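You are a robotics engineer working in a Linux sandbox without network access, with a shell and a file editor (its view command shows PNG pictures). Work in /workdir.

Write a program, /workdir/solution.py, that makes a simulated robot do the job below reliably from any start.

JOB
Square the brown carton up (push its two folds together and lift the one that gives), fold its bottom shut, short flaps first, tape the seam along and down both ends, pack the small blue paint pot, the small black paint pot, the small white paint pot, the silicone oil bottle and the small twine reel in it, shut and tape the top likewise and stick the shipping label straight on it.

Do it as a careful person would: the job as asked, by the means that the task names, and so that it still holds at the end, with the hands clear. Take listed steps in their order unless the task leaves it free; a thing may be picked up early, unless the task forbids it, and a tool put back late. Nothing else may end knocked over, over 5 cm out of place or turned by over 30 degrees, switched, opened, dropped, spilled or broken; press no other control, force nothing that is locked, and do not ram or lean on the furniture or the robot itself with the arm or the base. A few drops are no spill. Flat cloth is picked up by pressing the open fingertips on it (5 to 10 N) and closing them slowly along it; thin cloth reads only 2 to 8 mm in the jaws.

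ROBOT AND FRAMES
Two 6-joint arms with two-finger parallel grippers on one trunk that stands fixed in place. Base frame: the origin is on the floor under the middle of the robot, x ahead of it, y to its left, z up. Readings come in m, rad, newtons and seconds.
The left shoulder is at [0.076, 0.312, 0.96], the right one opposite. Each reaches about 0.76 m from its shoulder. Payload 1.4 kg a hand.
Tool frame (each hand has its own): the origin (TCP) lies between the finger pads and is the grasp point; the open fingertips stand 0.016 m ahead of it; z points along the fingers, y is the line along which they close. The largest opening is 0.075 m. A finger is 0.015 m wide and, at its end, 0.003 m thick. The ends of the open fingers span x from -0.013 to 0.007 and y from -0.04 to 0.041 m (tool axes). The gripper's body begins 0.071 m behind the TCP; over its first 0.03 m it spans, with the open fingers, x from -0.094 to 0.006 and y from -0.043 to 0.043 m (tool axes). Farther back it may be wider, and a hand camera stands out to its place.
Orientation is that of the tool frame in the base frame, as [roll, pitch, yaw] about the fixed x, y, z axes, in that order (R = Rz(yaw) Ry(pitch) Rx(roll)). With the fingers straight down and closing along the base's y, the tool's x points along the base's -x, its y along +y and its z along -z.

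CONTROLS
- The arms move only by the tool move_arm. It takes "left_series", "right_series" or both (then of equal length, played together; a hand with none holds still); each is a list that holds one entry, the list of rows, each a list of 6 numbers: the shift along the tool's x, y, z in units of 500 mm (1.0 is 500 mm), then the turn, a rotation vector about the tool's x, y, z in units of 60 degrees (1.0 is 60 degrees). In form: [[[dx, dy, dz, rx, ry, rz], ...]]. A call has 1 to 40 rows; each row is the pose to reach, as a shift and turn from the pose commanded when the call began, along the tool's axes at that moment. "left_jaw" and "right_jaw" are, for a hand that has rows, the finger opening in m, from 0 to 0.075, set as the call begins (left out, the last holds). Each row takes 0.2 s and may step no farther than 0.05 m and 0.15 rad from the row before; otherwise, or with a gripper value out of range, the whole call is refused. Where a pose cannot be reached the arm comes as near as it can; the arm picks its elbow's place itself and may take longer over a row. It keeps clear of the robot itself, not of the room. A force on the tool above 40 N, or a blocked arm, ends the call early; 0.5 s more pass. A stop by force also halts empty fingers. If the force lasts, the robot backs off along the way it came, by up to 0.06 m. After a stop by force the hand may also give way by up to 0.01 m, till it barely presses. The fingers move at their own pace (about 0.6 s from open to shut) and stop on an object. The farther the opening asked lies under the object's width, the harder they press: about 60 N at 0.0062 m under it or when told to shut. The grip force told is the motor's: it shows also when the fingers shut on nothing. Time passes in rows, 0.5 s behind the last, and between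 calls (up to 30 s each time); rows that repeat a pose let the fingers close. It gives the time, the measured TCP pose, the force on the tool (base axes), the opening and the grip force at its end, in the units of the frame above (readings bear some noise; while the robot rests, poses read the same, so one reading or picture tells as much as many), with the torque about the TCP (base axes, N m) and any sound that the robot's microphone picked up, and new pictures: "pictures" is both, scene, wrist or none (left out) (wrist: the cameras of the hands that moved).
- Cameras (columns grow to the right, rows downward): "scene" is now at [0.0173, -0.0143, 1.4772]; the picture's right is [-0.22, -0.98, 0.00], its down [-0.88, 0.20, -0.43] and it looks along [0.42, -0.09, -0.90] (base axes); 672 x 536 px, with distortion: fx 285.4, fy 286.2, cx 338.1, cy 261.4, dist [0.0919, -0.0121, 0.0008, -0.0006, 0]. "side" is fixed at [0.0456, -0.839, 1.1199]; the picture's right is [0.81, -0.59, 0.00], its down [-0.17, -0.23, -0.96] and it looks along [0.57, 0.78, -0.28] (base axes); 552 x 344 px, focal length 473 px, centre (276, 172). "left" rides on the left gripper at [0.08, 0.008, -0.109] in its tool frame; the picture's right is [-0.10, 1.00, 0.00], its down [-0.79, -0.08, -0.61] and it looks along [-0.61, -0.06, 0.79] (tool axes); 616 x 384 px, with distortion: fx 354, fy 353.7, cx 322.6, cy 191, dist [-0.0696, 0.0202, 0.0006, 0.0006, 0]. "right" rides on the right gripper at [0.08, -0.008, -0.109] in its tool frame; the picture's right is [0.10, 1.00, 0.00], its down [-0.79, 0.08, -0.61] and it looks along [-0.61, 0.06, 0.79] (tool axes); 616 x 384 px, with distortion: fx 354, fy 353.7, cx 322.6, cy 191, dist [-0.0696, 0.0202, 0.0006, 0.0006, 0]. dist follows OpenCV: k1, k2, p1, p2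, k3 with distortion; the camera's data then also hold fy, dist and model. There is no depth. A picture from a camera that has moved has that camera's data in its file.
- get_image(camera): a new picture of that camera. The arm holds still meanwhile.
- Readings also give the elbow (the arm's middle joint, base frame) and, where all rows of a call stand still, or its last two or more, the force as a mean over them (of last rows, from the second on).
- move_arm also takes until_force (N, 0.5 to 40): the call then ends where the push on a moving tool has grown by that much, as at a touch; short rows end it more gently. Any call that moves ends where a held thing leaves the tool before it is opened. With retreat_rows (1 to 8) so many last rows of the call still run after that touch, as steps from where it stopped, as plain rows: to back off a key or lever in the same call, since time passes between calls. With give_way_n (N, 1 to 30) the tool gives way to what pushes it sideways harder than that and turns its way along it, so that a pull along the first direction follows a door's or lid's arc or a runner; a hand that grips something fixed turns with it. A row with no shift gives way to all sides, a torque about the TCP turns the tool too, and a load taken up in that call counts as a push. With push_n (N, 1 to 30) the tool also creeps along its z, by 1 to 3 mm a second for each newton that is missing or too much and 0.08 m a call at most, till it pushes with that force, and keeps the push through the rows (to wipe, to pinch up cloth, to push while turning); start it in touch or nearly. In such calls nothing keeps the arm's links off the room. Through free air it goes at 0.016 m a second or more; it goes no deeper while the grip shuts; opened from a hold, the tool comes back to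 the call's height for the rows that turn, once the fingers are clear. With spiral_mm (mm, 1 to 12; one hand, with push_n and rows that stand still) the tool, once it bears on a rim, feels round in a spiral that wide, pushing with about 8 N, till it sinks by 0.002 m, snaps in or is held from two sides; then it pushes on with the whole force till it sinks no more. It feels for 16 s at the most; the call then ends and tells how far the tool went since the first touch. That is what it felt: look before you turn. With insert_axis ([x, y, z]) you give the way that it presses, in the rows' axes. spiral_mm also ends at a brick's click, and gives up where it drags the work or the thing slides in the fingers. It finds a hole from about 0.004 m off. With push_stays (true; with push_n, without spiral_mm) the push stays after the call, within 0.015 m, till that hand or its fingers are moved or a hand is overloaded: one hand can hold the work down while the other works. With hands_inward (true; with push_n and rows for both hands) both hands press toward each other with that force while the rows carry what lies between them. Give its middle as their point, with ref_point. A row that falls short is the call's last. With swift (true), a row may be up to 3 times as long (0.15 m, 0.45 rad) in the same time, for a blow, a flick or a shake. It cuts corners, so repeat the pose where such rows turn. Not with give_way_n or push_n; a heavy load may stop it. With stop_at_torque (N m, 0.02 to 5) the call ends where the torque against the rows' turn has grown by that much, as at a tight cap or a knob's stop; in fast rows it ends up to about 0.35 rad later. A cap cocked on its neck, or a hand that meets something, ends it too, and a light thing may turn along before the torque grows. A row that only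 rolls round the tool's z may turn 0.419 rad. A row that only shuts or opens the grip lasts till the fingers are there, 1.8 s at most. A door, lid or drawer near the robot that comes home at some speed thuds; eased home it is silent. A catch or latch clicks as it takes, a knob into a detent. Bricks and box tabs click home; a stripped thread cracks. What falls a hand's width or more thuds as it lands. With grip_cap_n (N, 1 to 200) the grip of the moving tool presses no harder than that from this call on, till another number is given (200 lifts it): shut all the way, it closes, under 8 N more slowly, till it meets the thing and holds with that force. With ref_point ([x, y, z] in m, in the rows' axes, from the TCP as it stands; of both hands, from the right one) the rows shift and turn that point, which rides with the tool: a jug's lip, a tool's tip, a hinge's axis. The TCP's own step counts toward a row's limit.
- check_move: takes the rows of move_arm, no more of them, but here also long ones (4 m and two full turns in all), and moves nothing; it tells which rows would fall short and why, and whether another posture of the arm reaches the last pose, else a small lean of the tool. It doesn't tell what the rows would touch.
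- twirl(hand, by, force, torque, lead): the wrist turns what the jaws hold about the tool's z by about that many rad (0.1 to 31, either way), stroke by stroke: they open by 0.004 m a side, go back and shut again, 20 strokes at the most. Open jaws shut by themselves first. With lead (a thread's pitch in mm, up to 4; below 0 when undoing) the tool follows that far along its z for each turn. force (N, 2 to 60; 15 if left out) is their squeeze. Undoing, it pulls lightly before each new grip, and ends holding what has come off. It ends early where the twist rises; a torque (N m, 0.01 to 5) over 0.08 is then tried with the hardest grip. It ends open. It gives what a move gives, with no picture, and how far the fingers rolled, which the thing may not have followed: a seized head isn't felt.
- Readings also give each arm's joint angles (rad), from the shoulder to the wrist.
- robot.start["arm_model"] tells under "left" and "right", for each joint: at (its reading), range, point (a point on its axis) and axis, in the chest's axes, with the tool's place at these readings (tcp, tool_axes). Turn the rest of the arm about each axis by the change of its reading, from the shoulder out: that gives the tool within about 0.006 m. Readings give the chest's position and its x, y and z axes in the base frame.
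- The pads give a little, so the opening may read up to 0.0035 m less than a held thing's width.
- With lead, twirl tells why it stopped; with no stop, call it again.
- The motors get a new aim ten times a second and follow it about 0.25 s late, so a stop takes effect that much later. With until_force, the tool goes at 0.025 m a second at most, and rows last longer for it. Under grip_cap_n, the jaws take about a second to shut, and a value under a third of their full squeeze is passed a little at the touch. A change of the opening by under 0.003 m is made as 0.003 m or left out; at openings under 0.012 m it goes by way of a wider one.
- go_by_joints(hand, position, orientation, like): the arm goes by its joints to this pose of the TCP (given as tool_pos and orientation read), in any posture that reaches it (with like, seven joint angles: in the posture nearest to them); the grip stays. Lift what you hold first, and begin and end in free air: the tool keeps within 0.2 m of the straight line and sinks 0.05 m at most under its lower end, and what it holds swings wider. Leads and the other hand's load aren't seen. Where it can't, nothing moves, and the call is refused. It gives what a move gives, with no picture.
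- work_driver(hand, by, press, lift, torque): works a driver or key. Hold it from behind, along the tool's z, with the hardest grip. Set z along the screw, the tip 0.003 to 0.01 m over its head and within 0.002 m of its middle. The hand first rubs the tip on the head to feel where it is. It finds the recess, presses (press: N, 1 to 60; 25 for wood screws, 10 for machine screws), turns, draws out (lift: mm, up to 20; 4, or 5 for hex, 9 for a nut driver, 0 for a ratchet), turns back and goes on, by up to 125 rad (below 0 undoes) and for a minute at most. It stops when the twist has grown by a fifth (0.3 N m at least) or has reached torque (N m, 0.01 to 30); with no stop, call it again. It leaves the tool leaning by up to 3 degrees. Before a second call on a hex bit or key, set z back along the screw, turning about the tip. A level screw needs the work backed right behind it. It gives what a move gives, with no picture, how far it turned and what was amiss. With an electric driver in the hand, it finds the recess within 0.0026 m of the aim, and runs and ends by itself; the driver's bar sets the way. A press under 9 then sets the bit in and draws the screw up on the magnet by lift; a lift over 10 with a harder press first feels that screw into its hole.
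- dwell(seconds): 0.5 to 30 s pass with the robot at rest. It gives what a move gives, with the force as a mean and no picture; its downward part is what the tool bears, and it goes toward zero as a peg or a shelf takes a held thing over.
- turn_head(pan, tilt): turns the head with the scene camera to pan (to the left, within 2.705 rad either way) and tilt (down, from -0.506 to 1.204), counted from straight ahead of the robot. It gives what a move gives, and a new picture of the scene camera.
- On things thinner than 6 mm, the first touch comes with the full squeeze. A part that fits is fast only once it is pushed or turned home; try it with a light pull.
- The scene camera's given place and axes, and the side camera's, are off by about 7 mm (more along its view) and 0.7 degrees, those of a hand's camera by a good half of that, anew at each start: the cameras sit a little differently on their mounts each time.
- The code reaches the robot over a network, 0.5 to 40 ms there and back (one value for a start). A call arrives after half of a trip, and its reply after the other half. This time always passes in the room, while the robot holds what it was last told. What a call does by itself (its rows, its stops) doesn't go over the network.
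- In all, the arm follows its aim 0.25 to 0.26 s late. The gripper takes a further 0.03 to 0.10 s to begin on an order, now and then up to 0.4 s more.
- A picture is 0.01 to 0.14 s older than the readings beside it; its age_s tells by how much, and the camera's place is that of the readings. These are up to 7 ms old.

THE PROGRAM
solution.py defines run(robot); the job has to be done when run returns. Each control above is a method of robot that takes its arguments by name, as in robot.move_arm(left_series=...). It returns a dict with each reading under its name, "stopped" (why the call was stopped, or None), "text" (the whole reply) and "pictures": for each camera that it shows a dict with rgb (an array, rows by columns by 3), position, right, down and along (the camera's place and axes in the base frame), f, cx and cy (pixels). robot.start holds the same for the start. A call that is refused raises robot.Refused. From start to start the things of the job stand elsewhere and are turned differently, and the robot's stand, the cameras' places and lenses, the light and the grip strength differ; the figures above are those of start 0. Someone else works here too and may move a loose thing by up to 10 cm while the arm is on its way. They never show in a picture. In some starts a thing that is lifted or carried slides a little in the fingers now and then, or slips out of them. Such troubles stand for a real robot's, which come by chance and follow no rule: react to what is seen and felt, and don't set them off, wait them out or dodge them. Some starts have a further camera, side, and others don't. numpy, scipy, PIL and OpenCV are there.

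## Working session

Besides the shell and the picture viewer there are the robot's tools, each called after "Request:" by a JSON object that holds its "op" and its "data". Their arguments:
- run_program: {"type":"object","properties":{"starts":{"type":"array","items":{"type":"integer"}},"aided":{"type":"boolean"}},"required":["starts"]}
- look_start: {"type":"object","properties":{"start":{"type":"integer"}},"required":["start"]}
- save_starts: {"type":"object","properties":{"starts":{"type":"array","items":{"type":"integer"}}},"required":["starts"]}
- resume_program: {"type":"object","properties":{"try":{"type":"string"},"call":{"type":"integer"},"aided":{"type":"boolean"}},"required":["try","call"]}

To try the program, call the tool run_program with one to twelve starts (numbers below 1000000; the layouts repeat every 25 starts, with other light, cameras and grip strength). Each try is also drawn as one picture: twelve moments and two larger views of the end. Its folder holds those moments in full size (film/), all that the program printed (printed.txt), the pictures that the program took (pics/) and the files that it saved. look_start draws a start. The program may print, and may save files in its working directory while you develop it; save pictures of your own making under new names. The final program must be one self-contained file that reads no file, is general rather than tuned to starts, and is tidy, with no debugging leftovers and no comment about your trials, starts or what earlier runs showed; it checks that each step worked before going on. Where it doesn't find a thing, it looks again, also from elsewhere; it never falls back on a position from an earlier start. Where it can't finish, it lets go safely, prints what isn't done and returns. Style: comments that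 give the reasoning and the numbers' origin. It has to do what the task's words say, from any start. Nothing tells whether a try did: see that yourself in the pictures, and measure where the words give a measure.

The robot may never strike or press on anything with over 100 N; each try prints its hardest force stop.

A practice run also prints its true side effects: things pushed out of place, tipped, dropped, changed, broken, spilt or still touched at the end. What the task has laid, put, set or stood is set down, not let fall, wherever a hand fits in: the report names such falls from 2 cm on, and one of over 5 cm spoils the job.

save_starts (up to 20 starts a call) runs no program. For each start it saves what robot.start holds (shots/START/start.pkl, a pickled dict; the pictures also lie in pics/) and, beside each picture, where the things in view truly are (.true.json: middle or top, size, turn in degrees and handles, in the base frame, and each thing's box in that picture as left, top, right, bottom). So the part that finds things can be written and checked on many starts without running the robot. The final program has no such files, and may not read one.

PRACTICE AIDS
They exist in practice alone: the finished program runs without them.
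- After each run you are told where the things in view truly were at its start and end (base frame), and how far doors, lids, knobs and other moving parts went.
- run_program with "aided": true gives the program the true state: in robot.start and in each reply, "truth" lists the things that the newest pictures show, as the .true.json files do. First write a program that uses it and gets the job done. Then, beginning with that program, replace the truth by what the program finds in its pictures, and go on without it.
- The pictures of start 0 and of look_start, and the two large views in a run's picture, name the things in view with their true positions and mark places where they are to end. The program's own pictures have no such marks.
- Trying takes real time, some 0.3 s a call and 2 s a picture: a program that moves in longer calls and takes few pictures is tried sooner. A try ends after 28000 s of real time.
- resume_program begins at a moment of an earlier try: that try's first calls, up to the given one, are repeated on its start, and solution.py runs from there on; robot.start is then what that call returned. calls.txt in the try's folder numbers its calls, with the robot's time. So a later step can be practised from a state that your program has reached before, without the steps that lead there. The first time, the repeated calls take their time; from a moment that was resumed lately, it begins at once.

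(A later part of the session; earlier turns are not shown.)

```bash
cd /workdir && cat src/p5_job.py | sed -n 1,520p
```

```text
from p4_bench import *  #dev

# ---------------------------------------------------------------------------------------------
# The job's steps
# ---------------------------------------------------------------------------------------------

TRIES = 4
FLAT_FOLDS = HALF_LENGTH, -HALF_LENGTH - 2 * HALF_WIDTH  # y of the flat carton's two folds

ITEM_JAW, ITEM_GRIP = 0.07, 20  # that force carries the items and dents none
# The right hand packs with its camera to the right and raised. In the carton's right half that
# stays above the right flap. For each item: x, y in the carton and the hand's lean from the wall.
PACKING_AIM = aim(0, 9, 180)
SLOTS = (0.044, -0.076, 14), (-0.044, -0.076, -14), (0.044, -0.01, 14), (-0.01, -0.041, 0), (-0.045, -0.006, -14)
LABEL_ASIDE = -0.022  # on the near half of the top, as the card on the bench shows it


class Roller:
    """Guides the gun's roller in the plane of the seam: y along it, z up from the upper creases.

    Tape sticks only under 3 N or more, and 8 N on a wall slide the held carton. The force readings are too
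    rough for that, so the joints' springs are set for the force, with their friction allowed for.
    """
    TOP = CARD + ROLLER_RADIUS

    def __init__(self, arm, carton, grip):
        self.arm, self.carton, self.grip, self.part = arm, carton, grip, app(inv(grip), ROLLER)
        self.last, self.friction, self.steering = arm.angles, np.zeros(6), np.zeros(3)

    @staticmethod
    def pose(carton, y, z, lean=0.0):
        """The gun nose down with its roller at y, z."""
        return touching(carton.point(0, y, z), carton.pose[:3, :3] @ Rx(-lean) @ axes([-1, 0, 0], -UP), ROLLER)

    @property
    def place(self):
        return app(inv(self.carton.pose), app(self.arm.pose, self.part)) - UP * self.carton.rim

    def move(self, y, z, push=ZERO):
        """One step toward y, z: with this push along it, and steered by the last miss across it."""
        arm, normal = self.arm, push / max(np.linalg.norm(push), 1e-9)
        # The gun leans more as it goes, as the wrist needs.
        pose = self.pose(self.carton, y, z, np.interp(y, [-0.11, -0.05, 0.04], [0, 2, 15])) @ self.grip
        angles = arm.solve(pose)[0]
        self.friction += (abs(angles - self.last) / 0.008).clip(0, 1) * (np.sign(angles - self.last) * FRICTION
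                                                                         - self.friction)
        self.last = angles
        self.steering -= 0.4 * normal * (normal @ self.steering)
        force = self.carton.pose[:3, :3] @ (push + self.steering)
        before = arm.rig.heard.count('rip')  #dev
        arm.rig.play({arm: [arm.target(pose, force, self.part, self.friction / SERVO)]}, 0.008)
        miss = self.place - [0, y, z]
        print(f'({normal[1] + normal[2]:.0f}', *(self.place * 1000).round().astype(int), end='r' * (arm.rig.heard.count('rip') - before) + ') ') if VERBOSE else 0  #dev
        if np.abs(miss).max() > 0.045:
            raise Trouble('the roller has lost the carton')
        self.steering = (self.steering - 80 * (miss - normal * (normal @ miss))).clip(-3, 3)

    def climb(self, z):
        """Set the tape on the right wall at z and roll up it on to the top. Returns y at the wall."""
        push = np.array([0, 6.0, 0])
        for share in (0.5, 1, 1):
            self.move(self.place[1], z, share * push)
            trace('push', self.carton.pose) if VERBOSE > 1 else 0  #dev
        wall = self.place[1]
        if abs(wall + HALF_LENGTH + ROLLER_RADIUS) > 0.025:
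            raise Trouble('the roller does not meet the wall')
        while self.place[2] < -0.012 and z < 0.01:
            z += 0.01 if z < -0.025 else 0.005
            self.move(wall, z, push)
            wall += (self.place[1] - wall).clip(-0.004, 0.004) / 2
        # Pushed over the edge it would spring ahead by 10 mm for each newton, so it is lifted round.
        for ahead, z in ((0, z), (0, 0.012), (0.004, self.TOP + 0.01), (0.023, self.TOP + 0.012)):
            self.move(wall + ahead, z)
        for _ in range(4):
            # It bears safely once its axle is 10 mm in from the edge.
            if self.place[1] < wall + ROLLER_RADIUS + 0.01:
                self.move(wall + 0.028, self.TOP + 0.012)
        for push in (4, 8):
            self.move(max(self.place[1], wall + 0.026), self.TOP, -push * UP)
        return wall

    def run(self, end):
        start = self.place[1]
        for y in np.linspace(start, end, 2 + int(abs(end - start) / 0.014))[1:]:
            if self.place[2] < 0:
                raise Trouble('the roller has run off the top')
            self.move(y, self.place[2], -8 * UP)


class Job(Workplace):
    def __init__(self, robot):
        super().__init__(robot)
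        self.flat_goal = self.home = self.in_hand = self.taken_at = None
        self.turning = False  # while the carton is being turned over
        self.misses = 0  # how often the present step has gone wrong

    # ----- Squaring up -----

    def lean_at_fold(self, arm, flat):
        """How a hand best leans (heading, tilt, roll) with its fingertips at its fold, and the merit.

        The hands lean outward by about 45 degrees, so that the walls can rise between them, and
        they should face the folds as squarely as their reach allows.
        """
        boxes = self.clutter('carton')
        if arm is self.left:
            y, best = FLAT_FOLDS[0] + 0.011, (-75, 42)
            leans = itertools.product(range(-90, -29, 10), range(30, 61, 6), (-90, 90))
            boxes.append(block(flat, WALL + 2 * FLAP, 2 * HALF_LENGTH, 2 * HALF_WIDTH))
        else:
            y, best = FLAT_FOLDS[1] - 0.017, (62, 45)
            leans = itertools.product((35, 44, 53, 62, 75), (38, 45), (90, -90))
        return arm.choose(leans, lambda lean: [touching(app(flat, [0, y, z]), flat[:3, :3] @ aim(*lean))
                                               for z in (0, 0.04)], boxes, behind=0,
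                          cost=lambda lean: abs(lean[0] - best[0]) / 600 + abs(lean[1] - best[1]) / 300)

    def make_room(self):
        """Lay the gun out of the way, and choose where the carton is squared and where it stands."""
        self.park()
        self.gun_rest = self.rest_for_gun()
        self.move_gun(self.gun_rest)

        def merit(flat):
            # Standing the carton up is easiest from x = 0.49, y = -0.18.
            return (sum(self.lean_at_fold(arm, flat)[1] for arm in self.rig.arms)
                    - 0.2 * abs(flat[1, 3] + 0.18) - 0.8 * abs(flat[0, 3] - 0.49) - abs(yaw_of(flat)) / 600)

        places = [on_table(x, y, yaw) for x in (0.43, 0.46, 0.49) if x > self.edge + 0.08
                  for y in np.arange(-0.36, -0.17, 0.015) for yaw in (-20, -10, 0, 10)]
        # The fingertips need the bench under them at both folds.
        self.flat_goal = max(places, key=lambda flat: merit(flat) + 20 * min(
            0, *(app(flat, [0, y, 0])[0] - self.edge - 0.04 for y in FLAT_FOLDS)))
        # Both hands reach all of the carton at y = -0.225. To turn it needs a circle of 0.132 m,
        # and the items' mat goes up to 0.055 m beyond them.
        y = min(-0.225, *(pose[1, 3] - 0.19 for pose in self.items.values()))
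        # Farther to the right it has to stand nearer, for the left hand's reach.
        self.home = on_table(max(np.interp(y, [-0.29, -0.225], [0.41, 0.455]), self.edge + 0.092), y, 4)
        while self.feeder_box().distance(self.home[:3, 3] + [0.02, 0, 0.03]) < 0.15:
            self.home[1, 3] -= 0.005
        if VERBOSE: print('  rest', self.gun_rest[:2, 3].round(2), round(yaw_of(self.gun_rest)), 'flat', self.flat_goal[:2, 3], round(yaw_of(self.flat_goal)), *[(self.lean_at_fold(a, self.flat_goal)[0], np.round(a.chosen, 3)) for a in self.rig.arms], 'home', self.home[:2, 3].round(3))  #dev

    def move_gun(self, place):
        self.take_gun(self.plain_grip(self.gun, place))
        self.put_gun(place)
        self.park(self.right)
        self.gun = self.track('tape gun', gun, self.gun, range(-30, 31, 10)).pose
        if apart(self.gun, place) > 0.025 or abs(wrapped(yaw_of(self.gun) - yaw_of(place))) > 8:
            raise Trouble('the gun does not lie where it was put')

    def put_gun_back(self):
        self.move_gun(self.gun_home)

    def slide_flat(self):
        """Press the carton flat and slide it to its place; the open fingertips hold better than the bench."""
        arm, goal = self.right, self.flat_goal

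        def fingers(flat, z, square=0.0):
            top = Rx(-square) @ [0, -2 * HALF_WIDTH, 0] + [0, 2 * HALF_WIDTH - 0.08, z]
            return touching(app(flat, top), flat[:3, :3] @ aim(0, 15))

        for _ in range(4):
            self.locate_lying()
            if apart(self.lying, goal) < 0.015 and abs(yaw_of(inv(goal) @ self.lying)) < 7 and self.square < 3:
                return
            self.approach(self.locate_lying,
                          lambda: arm.travel(fingers(self.lying, 0.05, self.square), self.clutter(), jaw=0.075))
            start = self.lying
            arm.lead([fingers(start, 0.025, self.square)])
            arm.go(fingers(start, 0.007, self.square / 2), fingers(start, 0.007), push=-8 * UP, step=0.01)
            # The bench's friction takes about half of the push, and the carton turns less than the hand.
            push = 4 * (goal - start)[:3, 3] / max(apart(goal, start), 0.015) - 8 * UP
            end = fingers(goal, 0.007) @ frame(R=Rz(np.clip(yaw_of(inv(goal) @ start), -10, 10)))
            arm.go(blend(fingers(start, 0.007), end, 0.5), end, push=push, step=0.012)
            arm.lead([end], 4, push, step=0.012)
            arm.go(moved(arm.pose, UP * 0.06), step=0.015)
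            # Its creases keep some of a bend that they have had.
            self.lying, self.square = goal, max(self.square - 10, 2)
            self.park(arm)
        if apart(self.locate_lying(), goal) > 0.03 or abs(yaw_of(inv(goal) @ self.lying)) > 15:
            raise Trouble('the flat carton does not slide to its place')

    def push_folds(self):
        """Press the two folds together and lift the right one, which gives."""
        left, right = self.rig.arms
        (stop, merit), ((heading, tilt, roll), _) = (self.lean_at_fold(arm, self.lying) for arm in self.rig.arms)
        if VERBOSE: print('   leans', stop, round(merit, 2), np.round(left.chosen, 3), heading, tilt, roll, np.round(right.chosen, 3))  #dev
        if merit < -0.45:
            raise Trouble('the left hand has no room at its fold')

        def at_left(out, z):
            return touching(app(self.lying, [0, FLAT_FOLDS[0] + out, z]), self.lying[:3, :3] @ aim(*stop))

        def at_wall(angle, along, z=0.004):
            """The right fingertips that far along the right wall when it has risen by angle."""
            place = Rx(-angle) @ [0, -along, 0] + [0, -HALF_LENGTH, z]
            R = aim(heading, np.interp(angle, [40, 85, 135], [tilt, 35, 18]), roll)
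            return touching(app(self.lying, place), self.lying[:3, :3] @ R)

        def hover():
            left.travel(at_left(0.011, 0.045), self.clutter(), 0, 0.015)
            # The gap between the right fingertips takes the fold's edge.
            right.travel(at_wall(0, 0.172, 0.045), self.clutter(), 0.008, 0.015)

        self.approach(self.locate_lying, hover)
        self.rig.lead([(at_left(0.011, z), at_wall(0, 0.172, z)) for z in (0.025, 0.008, -0.002)])
        inward = self.lying[:3, 1]
        # The squeeze gives the friction that lifts the fold; as the wall rises it is eased off.
        for squeeze, angle in ((4, 0), (12, 0), (12, 12), (6, 20), (2, 40))[0 if self.square < 18 else 3:]:
            lift = inward * squeeze + UP * (1 if angle else -2)
            self.rig.play({left: [left.target(at_left(-0.001, 0.004), -inward * squeeze - 3 * UP)],
                           right: [right.target(at_wall(angle, 0.15 - angle / 13000), lift)]}, 0.012)
            trace(f'F{squeeze} a{angle}', self.lying)  #dev
        right.lead([at_wall(angle, 0.15) for angle in (55, 70, 85)], 5, step=0.012)
        trace('85', self.lying)  #dev
        # If it has only tilted up, the folds are still 0.365 m apart instead of 0.27 m.
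        if np.linalg.norm(app(left.pose, TIP) - app(right.pose, TIP)) > 0.305:
            right.go(*[at_wall(angle, 0.16) for angle in (55, 30, 5)], step=0.015)
            raise Trouble('the carton has tilted instead of opening')
        # The creases spring back by 45 degrees, so they are opened that much too far. There the
        # left hand is in the way; a press on the fold keeps the carton from sliding without it.
        right.go(at_wall(90, 0.157), push=2 * inward - 9 * UP, step=0.012)
        trace('top', self.lying)  #dev
        left.go(at_left(0.02, 0.05), at_left(0.06, 0.17), step=0.02)
        self.park(left)
        trace('free', self.lying)  #dev
        right.go(*[at_wall(angle, 0.157) for angle in (105, 120, 135)], push=-9 * UP, step=0.012)
        trace('over', self.lying)  #dev
        # On the way back 4 N balance the creases' spring, which would else shoot the carton aside.
        right.go(*[at_wall(angle, 0.157) for angle in (125, 110, 98)], push=-4 * UP, step=0.015)
        trace('back', self.lying)  #dev
        right.go(at_wall(90, 0.175), at_wall(88, 0.23), step=0.012)
        trace('off', self.lying)  #dev

    def square_up(self):
        if self.carton is not None or self.square > 68:
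            return
        if self.square < 18:
            self.slide_flat()
        self.push_folds()
        self.square = 80.0
        self.park()
        self.locate_lying()
        if self.square < 68:
            raise Trouble('the carton is not square')

    def set_up(self):
        self.square_up()
        if self.carton is None:
            self.stand_up()

    def stand_up(self):
        """Pinch the upper one of the near flaps and tip the lying carton over its far edge."""
        arm, hold = self.right, FLAP - 0.022  # from the flap's crease to the pinch
        taped = self.far_flaps.any()
        beyond = CARD if taped else FLAP

        def pinch(edge, angle, tilt, raised=0.0):
            """For the carton tipped by angle, with the flap raised about its crease."""
            crease = edge @ frame(R=Ry(angle)) @ frame([-WALL - beyond, 0, 2 * HALF_WIDTH + 0.002], Ry(raised))
            return frame(app(crease, [-hold, 0, 0]), edge[:3, :3] @ aim(0, tilt, 90))

        def far_edge():
            return self.lying @ frame([WALL / 2 + beyond, -2 * HALF_WIDTH * np.cos(np.radians(self.square)), 0])

        def way_in(tilt):
            # The lower finger comes down behind the flap's edge and then slips under it.
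            pose, back = pinch(far_edge(), 0, tilt), self.lying[:3, :3] @ [-0.04, 0, 0]
            return [moved(pose, back + UP * 0.05), moved(pose, back), pose]

        tilt = arm.choose((70, 62, 54, 46), way_in, opening=0.06, cost=lambda tilt: -tilt / 400)[0]
        if VERBOSE: print('   tilt', tilt, np.round(arm.chosen, 3))  #dev
        self.approach(self.locate_lying, lambda: arm.travel(way_in(tilt)[0], self.clutter(), 0.06, 0.015))
        start, goal = far_edge(), self.home @ frame([-HALF_WIDTH, 0, 0])
        goal[0, 3] = max(goal[0, 3], self.edge + 0.07)
        arm.lead(way_in(tilt), 4)
        # The flap has to line up with the fingers as they shut, or they press the carton flat.
        arm.go(pinch(start, 0, tilt, 78 - tilt), jaw=0.02, step=0.01)
        if not 0.001 < arm.grip(0, FULL_GRIP) < 0.006:
            raise Trouble('the fingers missed the flap')
        # The far edge trails behind up to the angle at which the carton balances on it: 59 degrees,
        # or 38 with that end shut. Listed are the share of the pull, that angle and the hand's tilt.
        for pulled, angle, tilt in ((0.05, 18, min(tilt + 4, 68)),
                                    *(((1, 24, 54), (1, 36, 44)) if taped else ((0.6, 36, 42), (1, 45, 24)))):
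            arm.go(pinch(blend(start, goal, pulled), angle, tilt, 12 if taped else 15))
            trace(f'tip {angle}', goal)  #dev
        # Between loose fingers the edge bears on the bench again, and they steer the carton over it.
        arm.grip(0.02)
        arm.go(*[pinch(goal, angle, min(tilt, max(84 - angle, 24))) for angle in (48, 60, 75, 92)], step=0.02)
        trace('up', goal)  #dev
        arm.grip(0.06)
        arm.go(moved(arm.pose, UP * 0.06), step=0.02)
        trace('out', goal)  #dev
        self.carton = Standing(goal @ frame([HALF_WIDTH, 0, 0]), UPRIGHT if taped else BOTTOM_UP, self.square)
        self.park()
        self.locate_carton()

    # ----- The flaps -----

    def hover_over(self, arm, pose_of, jaw=0.0):
        """Bring a hand over a pose on the carton."""
        self.approach(self.locate_carton, lambda: arm.travel(moved(pose_of(), UP * 0.035), self.clutter(), jaw, 0.015))

    def spread_near_flap(self):
        """Turning over can leave it leaning in: 5 degrees are not to be seen, but stop the short flaps."""
        arm, carton = self.right, self.carton

        def pose(x, z=0.055):
            return touching(carton.point(x, -0.02, z), carton.aim(0, 10, -90))

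        self.hover_over(arm, lambda: pose(0, 0.07))
        # That bends it out by 18 degrees, of which about half stay.
        arm.lead([pose(x) for x in (0, -0.05, -0.088, -0.088)], 4)
        trace('spread', carton.pose)  #dev
        arm.go(pose(-0.04), pose(-0.03, 0.12))
        carton.flaps[NEAR] = -5

    def pinch_flap(self, side):
        """Pinch an upright flap with slanting fingers, which bends it in by 45 degrees.

        A mere push would slide the carton. Returns the hand's pose for any angle of the flap.
        """
        arm, carton = self.right, self.carton

        def pinching(way, angle, hand=None):
            slant, roll, place = way
            return frame(app(carton.flap(side, angle), [0, place, FLAP - 0.015]),
                         carton.flap(side, hand or angle)[:3, :3] @ Rx(slant) @ aim(0, 0, roll))

        def poses(way):
            astride = pinching(way, carton.flaps[side] + 14, 45)
            return [moved(astride, UP * 0.07), astride, pinching(way, 45), pinching(way, 75 if side == FAR else 45)]

        # The far flap is taken from the right, clear of the near flap and of the left hand.
        ways = (itertools.product((35, 40, 45, 50), [90], [-0.08]) if side == FAR else
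                itertools.product(range(-40, 41, 10), (-90, 90), np.arange(-3, 4) * 0.01))
        plates = carton.plates(carton.pose, carton.square, *carton.flaps)
        way = arm.choose(ways, poses, [] if side == FAR else plates[:3 * side + 1] + plates[3 * side + 2:], 0.06,
                         cost=lambda way: -way[0] / 1000 if side == FAR else abs(way[0]) / 1000 + abs(way[2]) / 2)[0]
        if VERBOSE: print('   way', side, way, np.round(arm.chosen, 3))  #dev
        self.approach(self.locate_carton, lambda: arm.travel(poses(way)[0], self.clutter(), 0.07, 0.015))
        over, astride, bent, _ = poses(way)
        arm.lead([blend(over, astride, 0.6), astride], 4)
        for share, jaw in ((0.4, 0.04), (0.8, 0.02), (1, 0.004)):
            arm.lead([blend(astride, bent, share)], 4, jaw=jaw)
        trace(f'bent {arm.squeeze}', carton.pose)  #dev
        carton.flaps[side] = 45
        return lambda angle, hand=None: pinching(way, angle, hand)

    def release_flap(self, side, pinching, rest):
        """Let a pinched flap spring back to its rest, and draw the fingers off it without a touch."""
        arm, loose = self.right, pinching(rest, 45)
        arm.go(pinching(45), step=0.012)
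        arm.grip(0.03)
        arm.go(loose, jaw=0.03 + (45 - min(rest, 45)) * 0.0017, step=0.01)
        out = moved(loose, 0.05 * self.carton.flap(side, 40)[:3, 2])
        arm.go(out, moved(out, UP * 0.05), step=0.02)
        trace('left', self.carton.pose)  #dev
        self.carton.flaps[side] = rest

    def start_flap(self, side):
        """Bend a short flap in so far that it can be pressed down from above."""
        if self.carton.flaps[side] < 12:
            if side == LEFT and self.carton.rim == UPRIGHT or self.misses:
                self.spread_near_flap()
            self.release_flap(side, self.pinch_flap(side), STARTED)
            # On its way in between the long flaps it has pulled the carton halfway square.
            self.carton.square = (self.carton.square + 90) / 2

    def crease_flap(self, side):
        """Fold a short flap on down into the carton, so far that it springs back only to shut."""
        arm, carton, k = self.right, self.carton, 1 if side == LEFT else -1

        def shape(angle):
            # On its way down between the long walls the flap pulls the carton square.
            return Standing(carton.pose, carton.rim, np.interp(angle, [10, 110], [carton.square, 88]))

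        def pressing(angle):
            lean = np.interp(angle, [56, 110], [35, 0])
            R = shape(angle).flap(side)[:3, :3] @ Rz(-90 * k) @ Rx(lean * k) @ aim(0, 10)
            return shape(angle).folding(side, angle, R, 0.033 * k, edges=OPEN_EDGE * [1, k, 1])

        self.start_flap(side)
        angles = carton.way_down(side, 56)
        self.hover_over(arm, lambda: pressing(angles[0]), 0.075)
        arm.lead([moved(pressing(angles[0]), UP * 0.012), *map(pressing, angles)], 9)
        trace('56', carton.pose)  #dev
        if arm.pose[2, 3] > pressing(56)[2, 3] + 0.022:
            carton.flaps[side] = 0
            raise Trouble('a flap does not bend')
        arm.lead([pressing(angle) for angle in range(64, 129, 8)], 12)
        trace('128', carton.pose)  #dev
        # The other finger comes down outside the wall. 11 mm between them make 170 degrees.
        astride = touching(app(shape(128).flap(side), [-0.008, 0.033 * k, -0.036]), pressing(128)[:3, :3])
        for share in (0.25, 0.5, 0.75, 1):
            arm.lead([blend(pressing(128), astride, share)], 12, jaw=0.075 - 0.05 * share)
        arm.grip(0.011)
        caught = arm.squeeze > 0.7  # the crease pushes back with 2 N
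        trace(f'pinched {arm.squeeze}', carton.pose)  #dev
        arm.grip(0.04)
        arm.go(moved(arm.pose, UP * 0.02), jaw=0.06, step=0.01)
        arm.go(moved(arm.pose, UP * 0.12), step=0.02)
        trace('out', carton.pose)  #dev
        if not caught:
            raise Trouble('the flap has slipped past the fingers')
        carton.flaps[side], carton.square = 95, 88

    def fold(self, arm, side, poses_of):
        """Push a flap down through poses that lie 8 degrees apart, and hold it there."""
        carton, poses = self.carton, poses_of()
        arm.lead([moved(poses[0], UP * 0.012), *poses[:-7]], 10)
        trace('half', carton.pose)  #dev
        # Up to here the push is mostly sideways, and the carton may have slid by 15 mm.
        carton.flaps[side] = max(carton.flaps[side], 30)
        self.locate_carton(True, free=[])
        arm.lead(poses_of()[-7:], 12)
        trace('down', carton.pose)  #dev
        if app(arm.pose, TIP)[2] > carton.point(0, 0, 0.024)[2]:
            raise Trouble('a flap does not go down')
        carton.flaps[side] = 90

    def hold_right_flap(self):
        """Over the packed things the right flap cannot be creased, so the right hand holds it shut."""
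        carton = self.carton

        def poses():
            # At the end the hand swings round to the right, out of the near flap's way.
            first, last = frame(R=carton.aim(-40, 17, -120)), frame(R=carton.aim(35, 18, -55))
            return ([carton.folding(RIGHT, angle, first[:3, :3], 0.035) for angle in carton.way_down(RIGHT, 88)]
                    + [touching(app(carton.flap(RIGHT, angle), [0, 0.035, 0.056]), blend(first, last, share)[:3, :3])
                       for angle, share in ((92, 0.5), (96, 1))])

        self.start_flap(RIGHT)
        self.hover_over(self.right, lambda: poses()[0])
        self.fold(self.right, RIGHT, poses)

    def fold_near_flap(self):
        """The left hand folds it, while the right one holds the right flap shut or the far one still."""
        left, right, carton = self.left, self.right, self.carton

        def poses():
            return [carton.folding(NEAR, angle, carton.aim(-80, 52, -90), -0.045)
                    for angle in (*carton.way_down(NEAR, 88), 92, 92)]

        holding, pinching = carton.rim == UPRIGHT and carton.flaps[NEAR] < 25, None
        if holding:
            carton.flaps[RIGHT] = min(carton.flaps[RIGHT], SPRUNG)
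            self.hold_right_flap()
        elif carton.flaps[FAR] < FOLDED:
            pinching = self.pinch_flap(FAR)
        self.locate_carton(True, free=[left])
        way = poses()
        left.travel(moved(way[0], UP * 0.035), self.clutter(), 0, 0.015)
        self.fold(left, NEAR, poses)
        left.go(way[-6], moved(way[-9], UP * 0.06), step=0.02)
        carton.flaps[NEAR] = SPRUNG
        self.park(left)
        if pinching:
            self.locate_carton(True, free=[left])
            self.fold_far_flap(pinching)
        elif holding:
            right.go(moved(right.pose, [0, -0.02, 0.12]))

    def fold_far_flap(self, pinching=None):
        pinching = pinching or self.pinch_flap(FAR)
        # At 80 degrees the lower finger meets the short flap.
        self.right.lead([pinching(angle) for angle in (56, 68, 80, 80)], 6, step=0.012)
        trace('far', self.carton.pose)  #dev
        self.right.go(pinching(62), step=0.012)
        self.release_flap(FAR, pinching, SPRUNG - 6)

    def fold_flaps(self):
        """Fold those flaps that stand open, the short ones first."""
        carton = self.carton
        steps = [(LEFT, lambda: self.crease_flap(LEFT)), (RIGHT, lambda: self.crease_flap(RIGHT)),
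                 (NEAR, self.fold_near_flap), (FAR, self.fold_far_flap)]
        for side, step in steps:
            # Over the packed things the right flap is folded together with the near one.
            if (side in carton.in_view() and carton.flaps[side] < (70 if side % 2 else FOLDED)
                    and (side != RIGHT or carton.rim == BOTTOM_UP)):
                # Till a short flap braces it, the carton shears when it is squeezed.
                self.place_carton(self.home, 0.035 if carton.rim == UPRIGHT or side != LEFT else 0.08)
                step()
                self.park()
                self.locate_carton()
                if carton.flaps[side] < 30:
                    raise Trouble('a flap still stands open')

    def press_flaps(self):
        """The shut right fingers lie across both long flaps and press them down near the right end.

        The flaps' sideways pushes cancel, so that the empty carton stays where it is.
        """
        arm, carton = self.right, self.carton

        def poses(lean):
            heights = *np.linspace(FLAP * np.cos(np.radians(carton.flaps[FAR])), CARD, 6), CARD
            return [touching(carton.point(0.046, -0.055, z), carton.aim(*lean, -90)) for z in heights]

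        lean = arm.choose(itertools.product((0, 10, 20, 30), (50, 55, 60)), lambda lean: poses(lean)[::6],
                          cost=lambda lean: abs(lean[0] - 20) / 1000 + abs(lean[1] - 55) / 500)[0]
        if VERBOSE: print('   bar lean', lean, np.round(arm.chosen, 3))  #dev
        self.hover_over(arm, lambda: poses(lean)[0])
        arm.lead(poses(lean), 8)
        trace('bar', carton.pose)  #dev
        if app(arm.pose, TIP)[2] > carton.point(0, 0, 0.024)[2]:
            raise Trouble('the long flaps do not go down')
        carton.flaps[[NEAR, FAR]] = 78

    def hold_flaps(self):
        """Each left fingertip keeps one long flap down near the left end, with 10 N between them.

        Sprung flaps lie too far apart to be caught by them, so the right hand presses them down first.
        """
        arm, carton, opening = self.left, self.carton, 0.044

        def poses():
            # Leaning less, the hand would not reach; from 50 degrees on the fingertips lose their hold.
            return [touching(app(carton.flap(NEAR, angle), [0, -0.072, 0.055]), carton.aim(-68, 37),
                             HEEL - [0, opening / 2, 0]) for angle in (*carton.way_down(NEAR, 88), 92, 92)]
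```

```bash
cd /workdir && cat src/p5_job.py | sed -n 520,1000p
```

```text
        sprung = carton.flaps[FAR] < 70
        if sprung:
            self.press_flaps()
        self.approach(lambda near: self.locate_carton(near, [arm]) if near else carton.pose,
                      lambda: arm.travel(moved(poses()[0], UP * 0.035), self.clutter(), opening, 0.015))
        arm.lead([moved(poses()[0], UP * 0.012), *poses()], 12, part=HEEL)
        # The push to the right stands against the roller's.
        arm.go(arm.pose, push=carton.pose[:3, :3] @ [0, -2.5, -10], part=HEEL, step=0.01)
        trace(f'held {np.degrees(np.arccos(-arm.pose[2, 2])):.0f}', carton.pose)  #dev
        # The short flaps under them may keep them 10 degrees up, till the roller comes.
        if app(arm.pose, HEEL)[2] > carton.point(0, 0, 0.027)[2]:
            raise Trouble('the long flaps do not go down')
        carton.flaps = SHUT.copy()
        if sprung:
            self.right.go(moved(self.right.pose, UP * 0.05), step=0.015)
            self.park(self.right)
        self.locate_carton(True, free=[self.right])
        if carton.flaps.min() < 70:
            raise Trouble('a flap still stands open')
        x, y, _ = app(inv(carton.pose) @ arm.pose, HEEL)
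        if abs(x) > 0.014 or not 0.045 < y < 0.095:
            raise Trouble('the carton has slid from under the fingers')

    # ----- Taping -----

    def tape_half(self):
        """Lay a strip from halfway down the right wall, over the edge, to 40 mm past the middle.

        The gun cannot be brought down the left wall, so the carton is turned round for the other half.
        """
        left, right, carton = self.left, self.right, self.carton
        self.fold_flaps()
        self.place_carton(self.home, 0.025)
        self.hold_flaps()
        self.take_gun(WORKING_GRIP, free=[right])
        right.travel(Roller.pose(carton, -0.16, 0.01) @ self.grip, self.clutter())
        trace_gun('there')  #dev
        right.lead([Roller.pose(carton, -0.16, 0.01) @ self.grip] * 2, 12)
        grip = self.see_gun_in_hand()
        # The wall is 101 mm high, and the top's strip has to begin on bare card, above the bottom's.
        start = -0.05 if carton.rim == BOTTOM_UP else -0.045
        right.lead([Roller.pose(carton, -0.135, z) @ grip for z in (-0.025, start, start)], 12)
        self.rig.heard, roller = '', Roller(right, carton, grip)
        wall = roller.climb(start)
        trace('corner', carton.pose)  #dev
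        roller.run(wall + 0.06)
        # By now the tape holds the flaps, and the gun needs the left hand's place.
        left.go(left.pose, moved(left.pose, carton.pose[:3, :3] @ [0, 0.07, 0.02]), step=0.02)
        self.park(left)
        roller.run(0.04)
        trace('laid', carton.pose)  #dev
        # Lifting the gun draws the tape across the blade.
        right.go(*[Roller.pose(carton, 0.04, z, 15) @ grip for z in (0.045, 0.14)], step=0.015)
        if VERBOSE: print('   heard', self.rig.heard.count('rip'), self.rig.heard.count('snap'))  #dev
        trace_gun('cut')  #dev
        self.put_gun(self.gun_rest)
        self.park()
        self.locate_carton()
        self.check_tape()

    def check_tape(self):
        carton, picture = self.carton, self.look_at_end()
        taped = self.tape_on_end(picture)
        # The strip is 48 mm wide: 12 grid places, so 72 of them are 24 mm of its length.
        if (taped[:, 1] > carton.rim - 0.04).sum() < 72:
            raise Trouble('the tape does not run down the end')
        seam = app(carton.pose, cuboid((-0.006, 0.006), np.arange(-0.095, 0.01, 0.005), [carton.rim + CARD]))
        for each in (picture, self.eye.scene()):
            # Where the tape mirrors a lamp it shows neither its own colour nor the card's.
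            covered = each.at(np.maximum(each.layer('tape'), 1 - each.layer('card')), each.project(seam)).mean()
            print('   covered', round(covered, 2))  #dev
            if covered > 0.75:
                return
        raise Trouble('the tape does not cover the seam')

    # ----- Packing -----

    def grasp(self, arm, item, foot, tilts=None):
        """The best tool pose on the top of an item that stands at foot, and its merit."""
        top = foot[:3, 3] + UP * item.grip
        if arm is self.right:
            # A lean across the fingers gains reach; as they shut, the item rocks into line with them.
            options = [(Rz(heading) @ Rx(lean) @ PACKING_AIM, lean / 150)
                       for heading in range(-120, -14, 15) for lean in (0, 5, 10, 15)]
        else:
            options = [(aim(arm.heading(top) + aside, tilt), abs(aside) / 1000 + tilt / 1000)
                       for aside in range(-45, 46, 15) for tilt in tilts or (15, 25, 35)]
        (R, _), merit = arm.choose(options, lambda option: [frame(top + UP * z, option[0]) for z in (0, 0.05)],
                                   self.clutter(item), ITEM_JAW, cost=lambda option: option[1])
        return frame(top, R), merit

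    def take_item(self, arm, item, tilts=None):
        def pose():
            return self.grasp(arm, item, self.items[item], tilts)[0]

        def hover():
            # 20 mm toward the camera's side, so that it sees the whole item.
            arm.travel(moved(pose() @ frame([0.02, 0, 0]), UP * 0.05), self.clutter(), ITEM_JAW, 0.015)

        self.approach(lambda near: self.locate_item(item, near and arm), hover)
        grasp = pose()
        if VERBOSE: print('   grasp', arm.name, np.round(arm.chosen, 3))  #dev
        arm.lead([moved(grasp, UP * z) for z in (0.04, 0.025, 0.01, 0, 0)], 6)
        if arm.grip(0, ITEM_GRIP) > item.held + 0.004:
            # Too deep: the fingertips are on its shoulder.
            arm.grip(0.06)
            arm.lead([moved(grasp, UP * 0.006)] * 2, 6)
            arm.grip(0)
        if abs(arm.opening - item.held) > 0.005:
            raise Trouble(f'the fingers missed the {item.name}')
        trace('grip', self.items[item])  #dev
        # One ball holds all of it that hangs below the fingers; each weighs under 1 N.
        arm.load = Load([*grasp[2, :3] * (0.02 - item.grip), 0.032], 0.6)
        self.in_hand, self.taken_at = item, grasp
        arm.go(moved(grasp, UP * 0.05), step=0.015)
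        self.feel_item(arm)

    def feel_item(self, arm):
        if arm.opening < self.in_hand.held / 2:
            raise Trouble(f'the {self.in_hand.name} has slipped out of the fingers')

    def let_go_item(self, arm, jaw):
        self.feel_item(arm)
        self.in_hand, arm.load = None, Load()
        arm.grip(jaw)

    def set_down(self, arm, pose):
        """Stand the held item on the bench, with the tool at this pose."""
        arm.travel(moved(pose, UP * 0.04), self.clutter(self.in_hand), margin=0.012)
        arm.lead([moved(pose, UP * z) for z in (0.02, 0.006, -0.002)], 5, step=0.012)
        self.let_go_item(arm, ITEM_JAW)
        arm.go(moved(pose, UP * 0.06), step=0.02)

    def relay(self, item):
        """The left hand brings an item to the free place at which the right one takes it best."""
        arm, picture, start = self.left, self.eye.scene(), self.items[item]
        places = [ground(picture, x, y) for x in np.arange(self.edge + 0.04, 0.55, 0.015)
                  for y in np.arange(-0.15, 0.2, 0.015) if np.hypot(x - SHOULDER[0], y + SHOULDER[1]) < 0.56]
        places = [foot for foot, even in places if even > 0.8]
        if not places:
            raise Trouble('there is no free place between the hands')
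        goal = max(places, key=lambda foot: sum(self.grasp(hand, item, foot)[1] for hand in self.rig.arms)
                   - 0.2 * apart(foot, start))
        tilts = max(([15], [25], [35]), key=lambda tilts: sum(self.grasp(arm, item, foot, tilts)[1]
                                                              for foot in (start, goal)))
        if VERBOSE: print('   relay', goal[:3, 3], len(places), tilts, [round(self.grasp(hand, item, goal)[1], 2) for hand in self.rig.arms])  #dev
        self.take_item(arm, item, tilts)
        self.set_down(arm, self.grasp(arm, item, goal, tilts)[0])
        self.items[item] = goal
        self.park(arm)

    def pack(self, item):
        arm, carton = self.right, self.carton
        if item not in self.items:
            return
        self.place_carton(self.home, 0.035)
        picture = self.eye.scene()
        for each in self.items:
            self.locate_item(each, picture=picture)
        if self.grasp(arm, item, self.items[item])[1] < -0.2:
            self.relay(item)
        self.take_item(arm, item)
        x, y, lean = SLOTS[ITEMS.index(item)]

        def holding(share, z, pitch=0.0):
            """The tool pose with the item's lowest edge z above the floor, that far toward its place."""
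            foot = [share * x, np.interp(share, [0, 0.7], [-0.045, y]),
                    2 * CARD + z + item.width / 2 * abs(np.sin(np.radians(share * lean)))]
            return carton.pose @ frame(foot, Rx(pitch) @ Ry(-share * lean) @ Rz(-90)) @ frame(UP * item.grip, PACKING_AIM)

        def way_in():
            # In between the flaps, then aside while still above what is packed. There the hand
            # stands upright for a while, so that the fingers' backs pass the left flap's edge.
            return [holding(0, 0.195), holding(0, 0.14), holding(0.4, 0.1, 9), holding(0.7, 0.075, 9),
                    holding(0.9, 0.04), holding(1, 0.008), holding(1, -0.001)]

        self.approach(lambda near: self.locate_carton(near, [self.left]) if near else carton.pose,
                      lambda: arm.travel(way_in()[0], self.clutter(item), margin=0.015))
        self.feel_item(arm)
        arm.lead(way_in(), 5)
        trace('in', carton.pose)  #dev
        self.feel_item(arm)
        if arm.pose[2, 3] > way_in()[-1][2, 3] + 0.018:
            raise Trouble(f"the {item.name} does not come down on the carton's floor")
        self.let_go_item(arm, item.held + 0.014)
        del self.items[item]
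        arm.go(*way_in()[-3::-1], step=0.02)
        self.park()

    # ----- The label -----

    def take_label(self):
        """Pinch the end that stands out from the feeder, and peel the label off upward."""
        arm = self.left

        def locate(near):
            self.feeder = self.track('label', feeder, self.feeder, range(-30, 31, 15)).pose
            return self.feeder

        def pinch(x, z=0.0):
            # The free end curls up by about 15 mm.
            return self.feeder @ frame([x, 0, 0.015 + z], aim(0, 78, 90))

        self.approach(locate, lambda: arm.travel(pinch(-0.12, 0.01), self.clutter(), 0.03, 0.015))
        # The fingertips take 7 mm of it, and more after a miss; the feeder begins 17 mm before them.
        depth = -0.061 + 0.004 * self.misses
        arm.lead([pinch(x) for x in (-0.1, -0.1, -0.075, depth, depth)])
        trace('at', self.feeder)  #dev
        arm.grip(0, FULL_GRIP)
        arm.go(pinch(depth - 0.005, 0.015), pinch(-0.09, 0.04), pinch(-0.15, 0.08), step=0.01)
        trace('peeled', self.feeder)  #dev
        picture = self.eye.scene()
        far_end = app(self.feeder, cuboid(np.arange(0.03, 0.055, 0.005), np.arange(-0.03, 0.031, 0.005), [0]))
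        print('   on feeder', picture.at(picture.layer('white'), picture.project(far_end)).mean().round(2))  #dev
        if picture.at(picture.layer('white'), picture.project(far_end)).mean() > 0.4:
            raise Trouble('the label is still on its feeder')
        arm.load = Load([0, 0, 0.07, 0.05], 0.01)

    def stick_label(self):
        """The left hand lays it along the seam; the right fingertips hold it, then dab it down."""
        left, right, carton = self.left, self.right, self.carton

        def laying(y, z):
            return touching(carton.point(LABEL_ASIDE, y, CARD + z), carton.aim(-90, 70, 90))

        def dabbing(y, z):
            return touching(carton.point(LABEL_ASIDE, y, CARD + z), carton.aim(90, 15))

        def dab(y):
            right.lead([dabbing(y, 0.018)])
            right.go(dabbing(y, 0), push=-7 * UP, step=0.01)

        if not left.load.weight:
            self.place_carton(self.home)
            self.take_label()
        self.approach(lambda near: self.locate_carton(near, [right]),
                      lambda: left.travel(laying(0.04, 0.11), self.clutter()))
        # Its free end hangs down, touches first and sticks; the hand gives way as the rest comes down.
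        left.lead([laying(y, z) for y, z in ((0.03, 0.08), (0.03, 0.06), (0.036, 0.04), (0.04, 0.025), (0.04, 0.015))], 5)
        trace('laid', carton.pose)  #dev
        right.travel(dabbing(-0.035, 0.04), self.clutter(), 0.035, 0.015)
        dab(-0.035)
        trace('held', carton.pose)  #dev
        left.load = Load()
        left.grip(0.006)
        left.go(*[laying(0.04 + out, 0.015 + out / 5) for out in (0.015, 0.03, 0.06)], step=0.005)
        left.go(laying(0.14, 0.08))
        self.park(left)
        for y in (-0.035, -0.012, 0.012, 0.035):
            if y > -0.03:
                dab(y)
            right.go(dabbing(y, 0.025))
        self.park()
        trace('end', carton.pose)  #dev

    def check_label(self):
        top = self.locate_carton() @ frame([LABEL_ASIDE, 0, UPRIGHT + CARD], Rz(90))
        off = inv(top) @ self.find('label', label, top, (0.06, 0.06), (-20, 0, 20)).pose
        print('   label', (off[:2, 3] * 1000).round(), round(yaw_of(off), 1))  #dev
        if abs(yaw_of(off)) > 8 or abs(off[0, 3]) > HALF_LENGTH - 0.057 or abs(off[1, 3]) > 0.02:
            raise Trouble('the label does not lie straight on the top')

    # ----- Turning the shut carton -----

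    def wring(self, goal, by):
        """Squeeze two facing walls, bring the carton to the goal's place and turn it clockwise.

        The squeeze runs from the left hand to the right one. They reach from where it points ahead
        to where it points to the right, so one stroke turns the carton by about a quarter.
        """
        left, right, carton = self.left, self.right, self.carton

        def hands(place, heading, out=0.0, up=0.0):
            half = (HALF_WIDTH, HALF_LENGTH)[quarters % 2]
            M = frame(place + UP * (carton.rim - 0.03 + up), Rz(heading))
            # The fingertips stand 8 mm to either side, so that the squeeze helps the turn.
            aside = 0.008 * np.clip(by / 30, -1, 1)
            near, far = app(M, [[-half - 0.004 - out, 0.015 + aside, 0], [half + 0.006 + out, 0.015 - aside, 0.01]])
            # Upright, the right hand can follow a quarter turn; leaning, both stay clear of open flaps.
            if by > 45:
                # The left one faces the near wall more squarely, as far as the trunk leaves it room.
                share, swing = np.interp(heading, [-100, 30], [0, 1]), np.interp(place[0], [0.43, 0.46], [0, 8])
                return (touching(near, aim(-68 + swing * share, 52 + 10 * share, 90)),
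                        touching(far, aim(heading, 0), HEEL))
            return touching(near, aim(-68, 48, -90)), touching(far, aim(50, 45, 90))

        def start():
            return carton.pose[:3, 3], yaw_of(carton.pose @ frame(R=Rz(-90 * quarters)))

        def hover():
            right.travel(hands(*start(), 0.028, 0.05)[1], self.clutter(), 0, 0.015)
            left.travel(hands(*start(), 0.035)[0], self.clutter(), 0, 0.015)

        quarters = round((yaw_of(carton.pose) - by / 2 + (45 if by > 45 else 80)) / 90)
        self.approach(self.locate_carton, hover)
        (place, heading), end = start(), goal[:3, 3]
        self.rig.lead([hands(place, heading, out) for out in (0.028, 0.015)])
        # First along the squeeze, which cannot slip; the carton turns a tenth less than the hands.
        line = Rz(heading)[:, 0]
        halfway = place + line * (line @ (end - place))
        way = [(place, heading)] + [(halfway + (end - halfway) * share, heading - 1.1 * by * share)
                                    for share in np.linspace(0, 1, 2 + int(abs(by) / 10))]
        targets = {left: [], right: []}
        for place, heading in way:
            for arm, pose, part in zip(self.rig.arms, hands(place, heading), (TIP, HEEL)):
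                targets[arm].append(arm.target(pose, -5 * arm.side * Rz(heading)[:, 0], part))
        self.rig.play(targets, 0.013)
        trace('wrung', goal)  #dev
        carton.pose = frame(end, Rz(-by) @ carton.pose[:3, :3])
        away = [hands(end, heading, out, up) for out, up in ((0, 0), (0.025, 0), (0.03, 0.06))]
        self.rig.play({arm: [arm.target(pair[k]) for pair in away] for k, arm in enumerate(self.rig.arms)}, 0.02)

    def place_carton(self, goal, near_enough=0.022):
        for strokes in itertools.count():
            self.locate_carton()
            by = (yaw_of(self.carton.pose) - yaw_of(goal) + 45) % 360 - 45
            # The same tolerance holds for the middle and for what the turn does 0.15 m from it.
            if max(apart(self.carton.pose, goal), 0.15 * np.radians(abs(by))) < near_enough:
                return
            if strokes == 5:
                raise Trouble('the carton does not get to its place')
            # Across the robot's view the carton is longer, and the left hand needs room before it.
            farther = max(0.015, 0.45 - goal[0, 3]) if by > 110 else 0
            self.wring(moved(goal, [farther, 0, 0]), by if by < 110 else 93)
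            self.park()

    def turn_round(self):
        self.place_carton(self.home @ frame(R=Rz(180)))
        self.carton.pose = self.carton.pose @ frame(R=Rz(180))

    def lay_down(self):
        """Tip the carton over its far edge on to its side, between the fingertips of both hands."""
        carton, arms = self.carton, self.rig.arms
        self.place_carton(self.home)
        # Where that edge is and how far the carton is tipped. The fingertips cannot bear its whole
        # weight, so the edge stays on the bench. It is drawn near first, or it would end out of reach.
        way = ((HALF_WIDTH, 0), (0.06, 10), (0.03, 18), (0.005, 25), (0.005, 38), (0.005, 52), (0.005, 66),
               (0.003, 76), (-0.025, 88))

        def poses(arm, lean, out=0.0):
            heading, pitch, roll = lean
            # On the wall, 32 mm from its near edge and 30 mm from its lower one. The hands turn half as far.
            pinch = [-0.123, -arm.side * (HALF_LENGTH + 0.004 + out), 0.108]
            return [touching(app(carton.pose, Ry(angle) @ pinch + [x, 0, -0.003]),
                             carton.pose[:3, :3] @ Ry(pitch + angle / 2) @ aim(heading, 90, roll)) for x, angle in way]

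        def lean(arm):
            # The hand stays out of the carton's swing. The more squarely it faces it, the less it slips.
            swing = block(carton.pose, 0.34, 2 * HALF_LENGTH, 0.3)
            return arm.choose(itertools.product(arm.side * np.arange(40, 66, 5), (10, 20, 30), range(-90, 91, 30)),
                              lambda lean: poses(arm, lean)[::2] + poses(arm, lean, 0.035)[:1],
                              [BENCH, swing, *self.clutter('carton')], behind=-0.025,
                              cost=lambda lean: (lean[1] - abs(lean[0])) / 400)[0]

        leans = {arm: lean(arm) for arm in arms}
        print('   flip', *leans.values(), np.round(self.left.chosen, 3), np.round(self.right.chosen, 3))  #dev

        def hover():
            for arm in arms:
                arm.travel(poses(arm, leans[arm], 0.035)[0], self.clutter(), 0)

        self.approach(self.locate_carton, hover)
        self.rig.lead([[poses(arm, leans[arm], out)[0] for arm in arms] for out in (0.035, 0.015, 0.005)])
        across, ahead = carton.pose[:3, 1], {arm: ZERO for arm in arms}
        for pair in zip(*[poses(arm, leans[arm]) for arm in arms]):
            # 9 N of squeeze still let it turn between the fingertips.
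            self.rig.play({arm: [arm.target(moved(pose, ahead[arm]), 9 * arm.side * across)]
                           for arm, pose in zip(arms, pair)}, 0.013)
            # The joints' friction keeps a hand up to 25 mm behind; it is led by that, but not pressed down.
            for arm, pose in zip(arms, pair):
                miss = app(arm.pose, TIP) - app(pose, TIP)
                ahead[arm] = (ahead[arm] - miss + across * (across @ miss)).clip([-0.02, -0.02, -0.012], 0.025)
            trace('flip', carton.pose)  #dev
        self.rig.play({arm: [arm.target(moved(poses(arm, leans[arm], out)[-1], UP * up))
                             for out, up in ((0, 0), (0.035, 0), (0.035, 0.03))] for arm in arms}, 0.015)

    def turn_over(self):
        self.far_flaps, self.turning = SHUT, True
        if self.carton is not None and self.carton.rim == BOTTOM_UP:
            self.lay_down()
            self.see_which_way_up()
        if self.carton is None:
            self.stand_up()
            self.see_which_way_up()
        if self.carton is None or self.carton.rim != UPRIGHT:
            raise Trouble('the carton has not come upright')
        self.turning = False

    def steps(self):
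        def shut(end):
            return [(f'fold the {end} flaps', self.fold_flaps),
                    (f'tape the first half of the {end} seam', self.tape_half),
                    (f'turn the carton round for the rest of the {end} seam', self.turn_round),
                    (f'tape the second half of the {end} seam', self.tape_half)]

        return [('find the things', self.survey), ('make room', self.make_room),
                ('square the carton up', self.square_up), ('stand it up', self.set_up),
                *shut('bottom'), ('turn the carton over', self.turn_over),
                *[(f'pack the {item.name}', lambda item=item: self.pack(item)) for item in ITEMS],
                *shut('top'), ('stick the label on', self.stick_label),
                ('get the label straight', self.check_label), ('put the tape gun back', self.put_gun_back)]

    # ----- When a step does not come off -----

    def back_off(self, arm):
        """Take the strain off a hand, and draw it away from what it works on."""
        self.rig.play({arm: [arm.angles + arm.give(arm.angles)]})
        if arm.load.weight:
            arm.go(moved(arm.pose, UP * np.clip(TABLE + 0.25 - arm.pose[2, 3], 0.02, 0.2)), step=0.02)
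        elif apart(arm.pose, PARKED[arm.name]) > 0.06:
            if arm.squeeze > 0.7 and arm.opening > 0.001:
                arm.grip(min(arm.opening + 0.025, 0.075))
            arm.go(moved(arm.pose @ frame([0, 0, -0.04]), UP * 0.02), step=0.015)

    def let_go(self):
        """Bring the hands clear, and set down the gun or an item that they still hold."""
        def put_away(arm):
            if arm is self.right and self.grip is not None:
                if arm.opening > HANDLE[0]:
                    self.put_gun(self.gun_rest)
                arm.load, self.grip = Load(), None
            elif self.in_hand and arm.load.weight:
                if arm.opening > self.in_hand.held / 2:
                    self.set_down(arm, self.taken_at)
                arm.load, self.in_hand = Load(), None

        for move, arm in itertools.product((self.back_off, put_away, self.park), (self.right, self.left)):
            try:
                move(arm)
            except Trouble as why:
                print(f'While letting go: {why}.')

    def take_stock(self):
        """After a mishap the carton may stand or lie in another way than is thought."""
        if self.edge is None:
            return
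        self.park()
        if self.turning:
            self.see_which_way_up()
        elif self.carton is None:
            self.see_open_carton()
        if self.carton is not None:
            self.see_flaps()

    def attempt(self, name, step):
        """Each step begins by looking at how things are, so it can simply be done again."""
        for self.misses in range(TRIES):
            try:
                if self.misses:
                    self.take_stock()
                step()
                return True
            except Trouble as why:
                print(f'Could not {name}: {why}.')
                print('FAILED', D.n, [f'{f.name}:{f.lineno}' for f in traceback.extract_tb(why.__traceback__)][1:])  #dev
                if not RETRY: return False  #dev
                self.let_go()
        return False


def run(robot):
    job = Job(robot)
    steps = job.steps()
    for done, (name, step) in enumerate(steps):
        if not job.attempt(name, step):
            left_over = steps[done:-1]
            if job.gun_rest is not None and not job.attempt(*steps[-1]):
                left_over.append(steps[-1])
            print('Not done: ' + '; '.join(name for name, _ in left_over) + '.')
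            return
    print('The job is done.')
```

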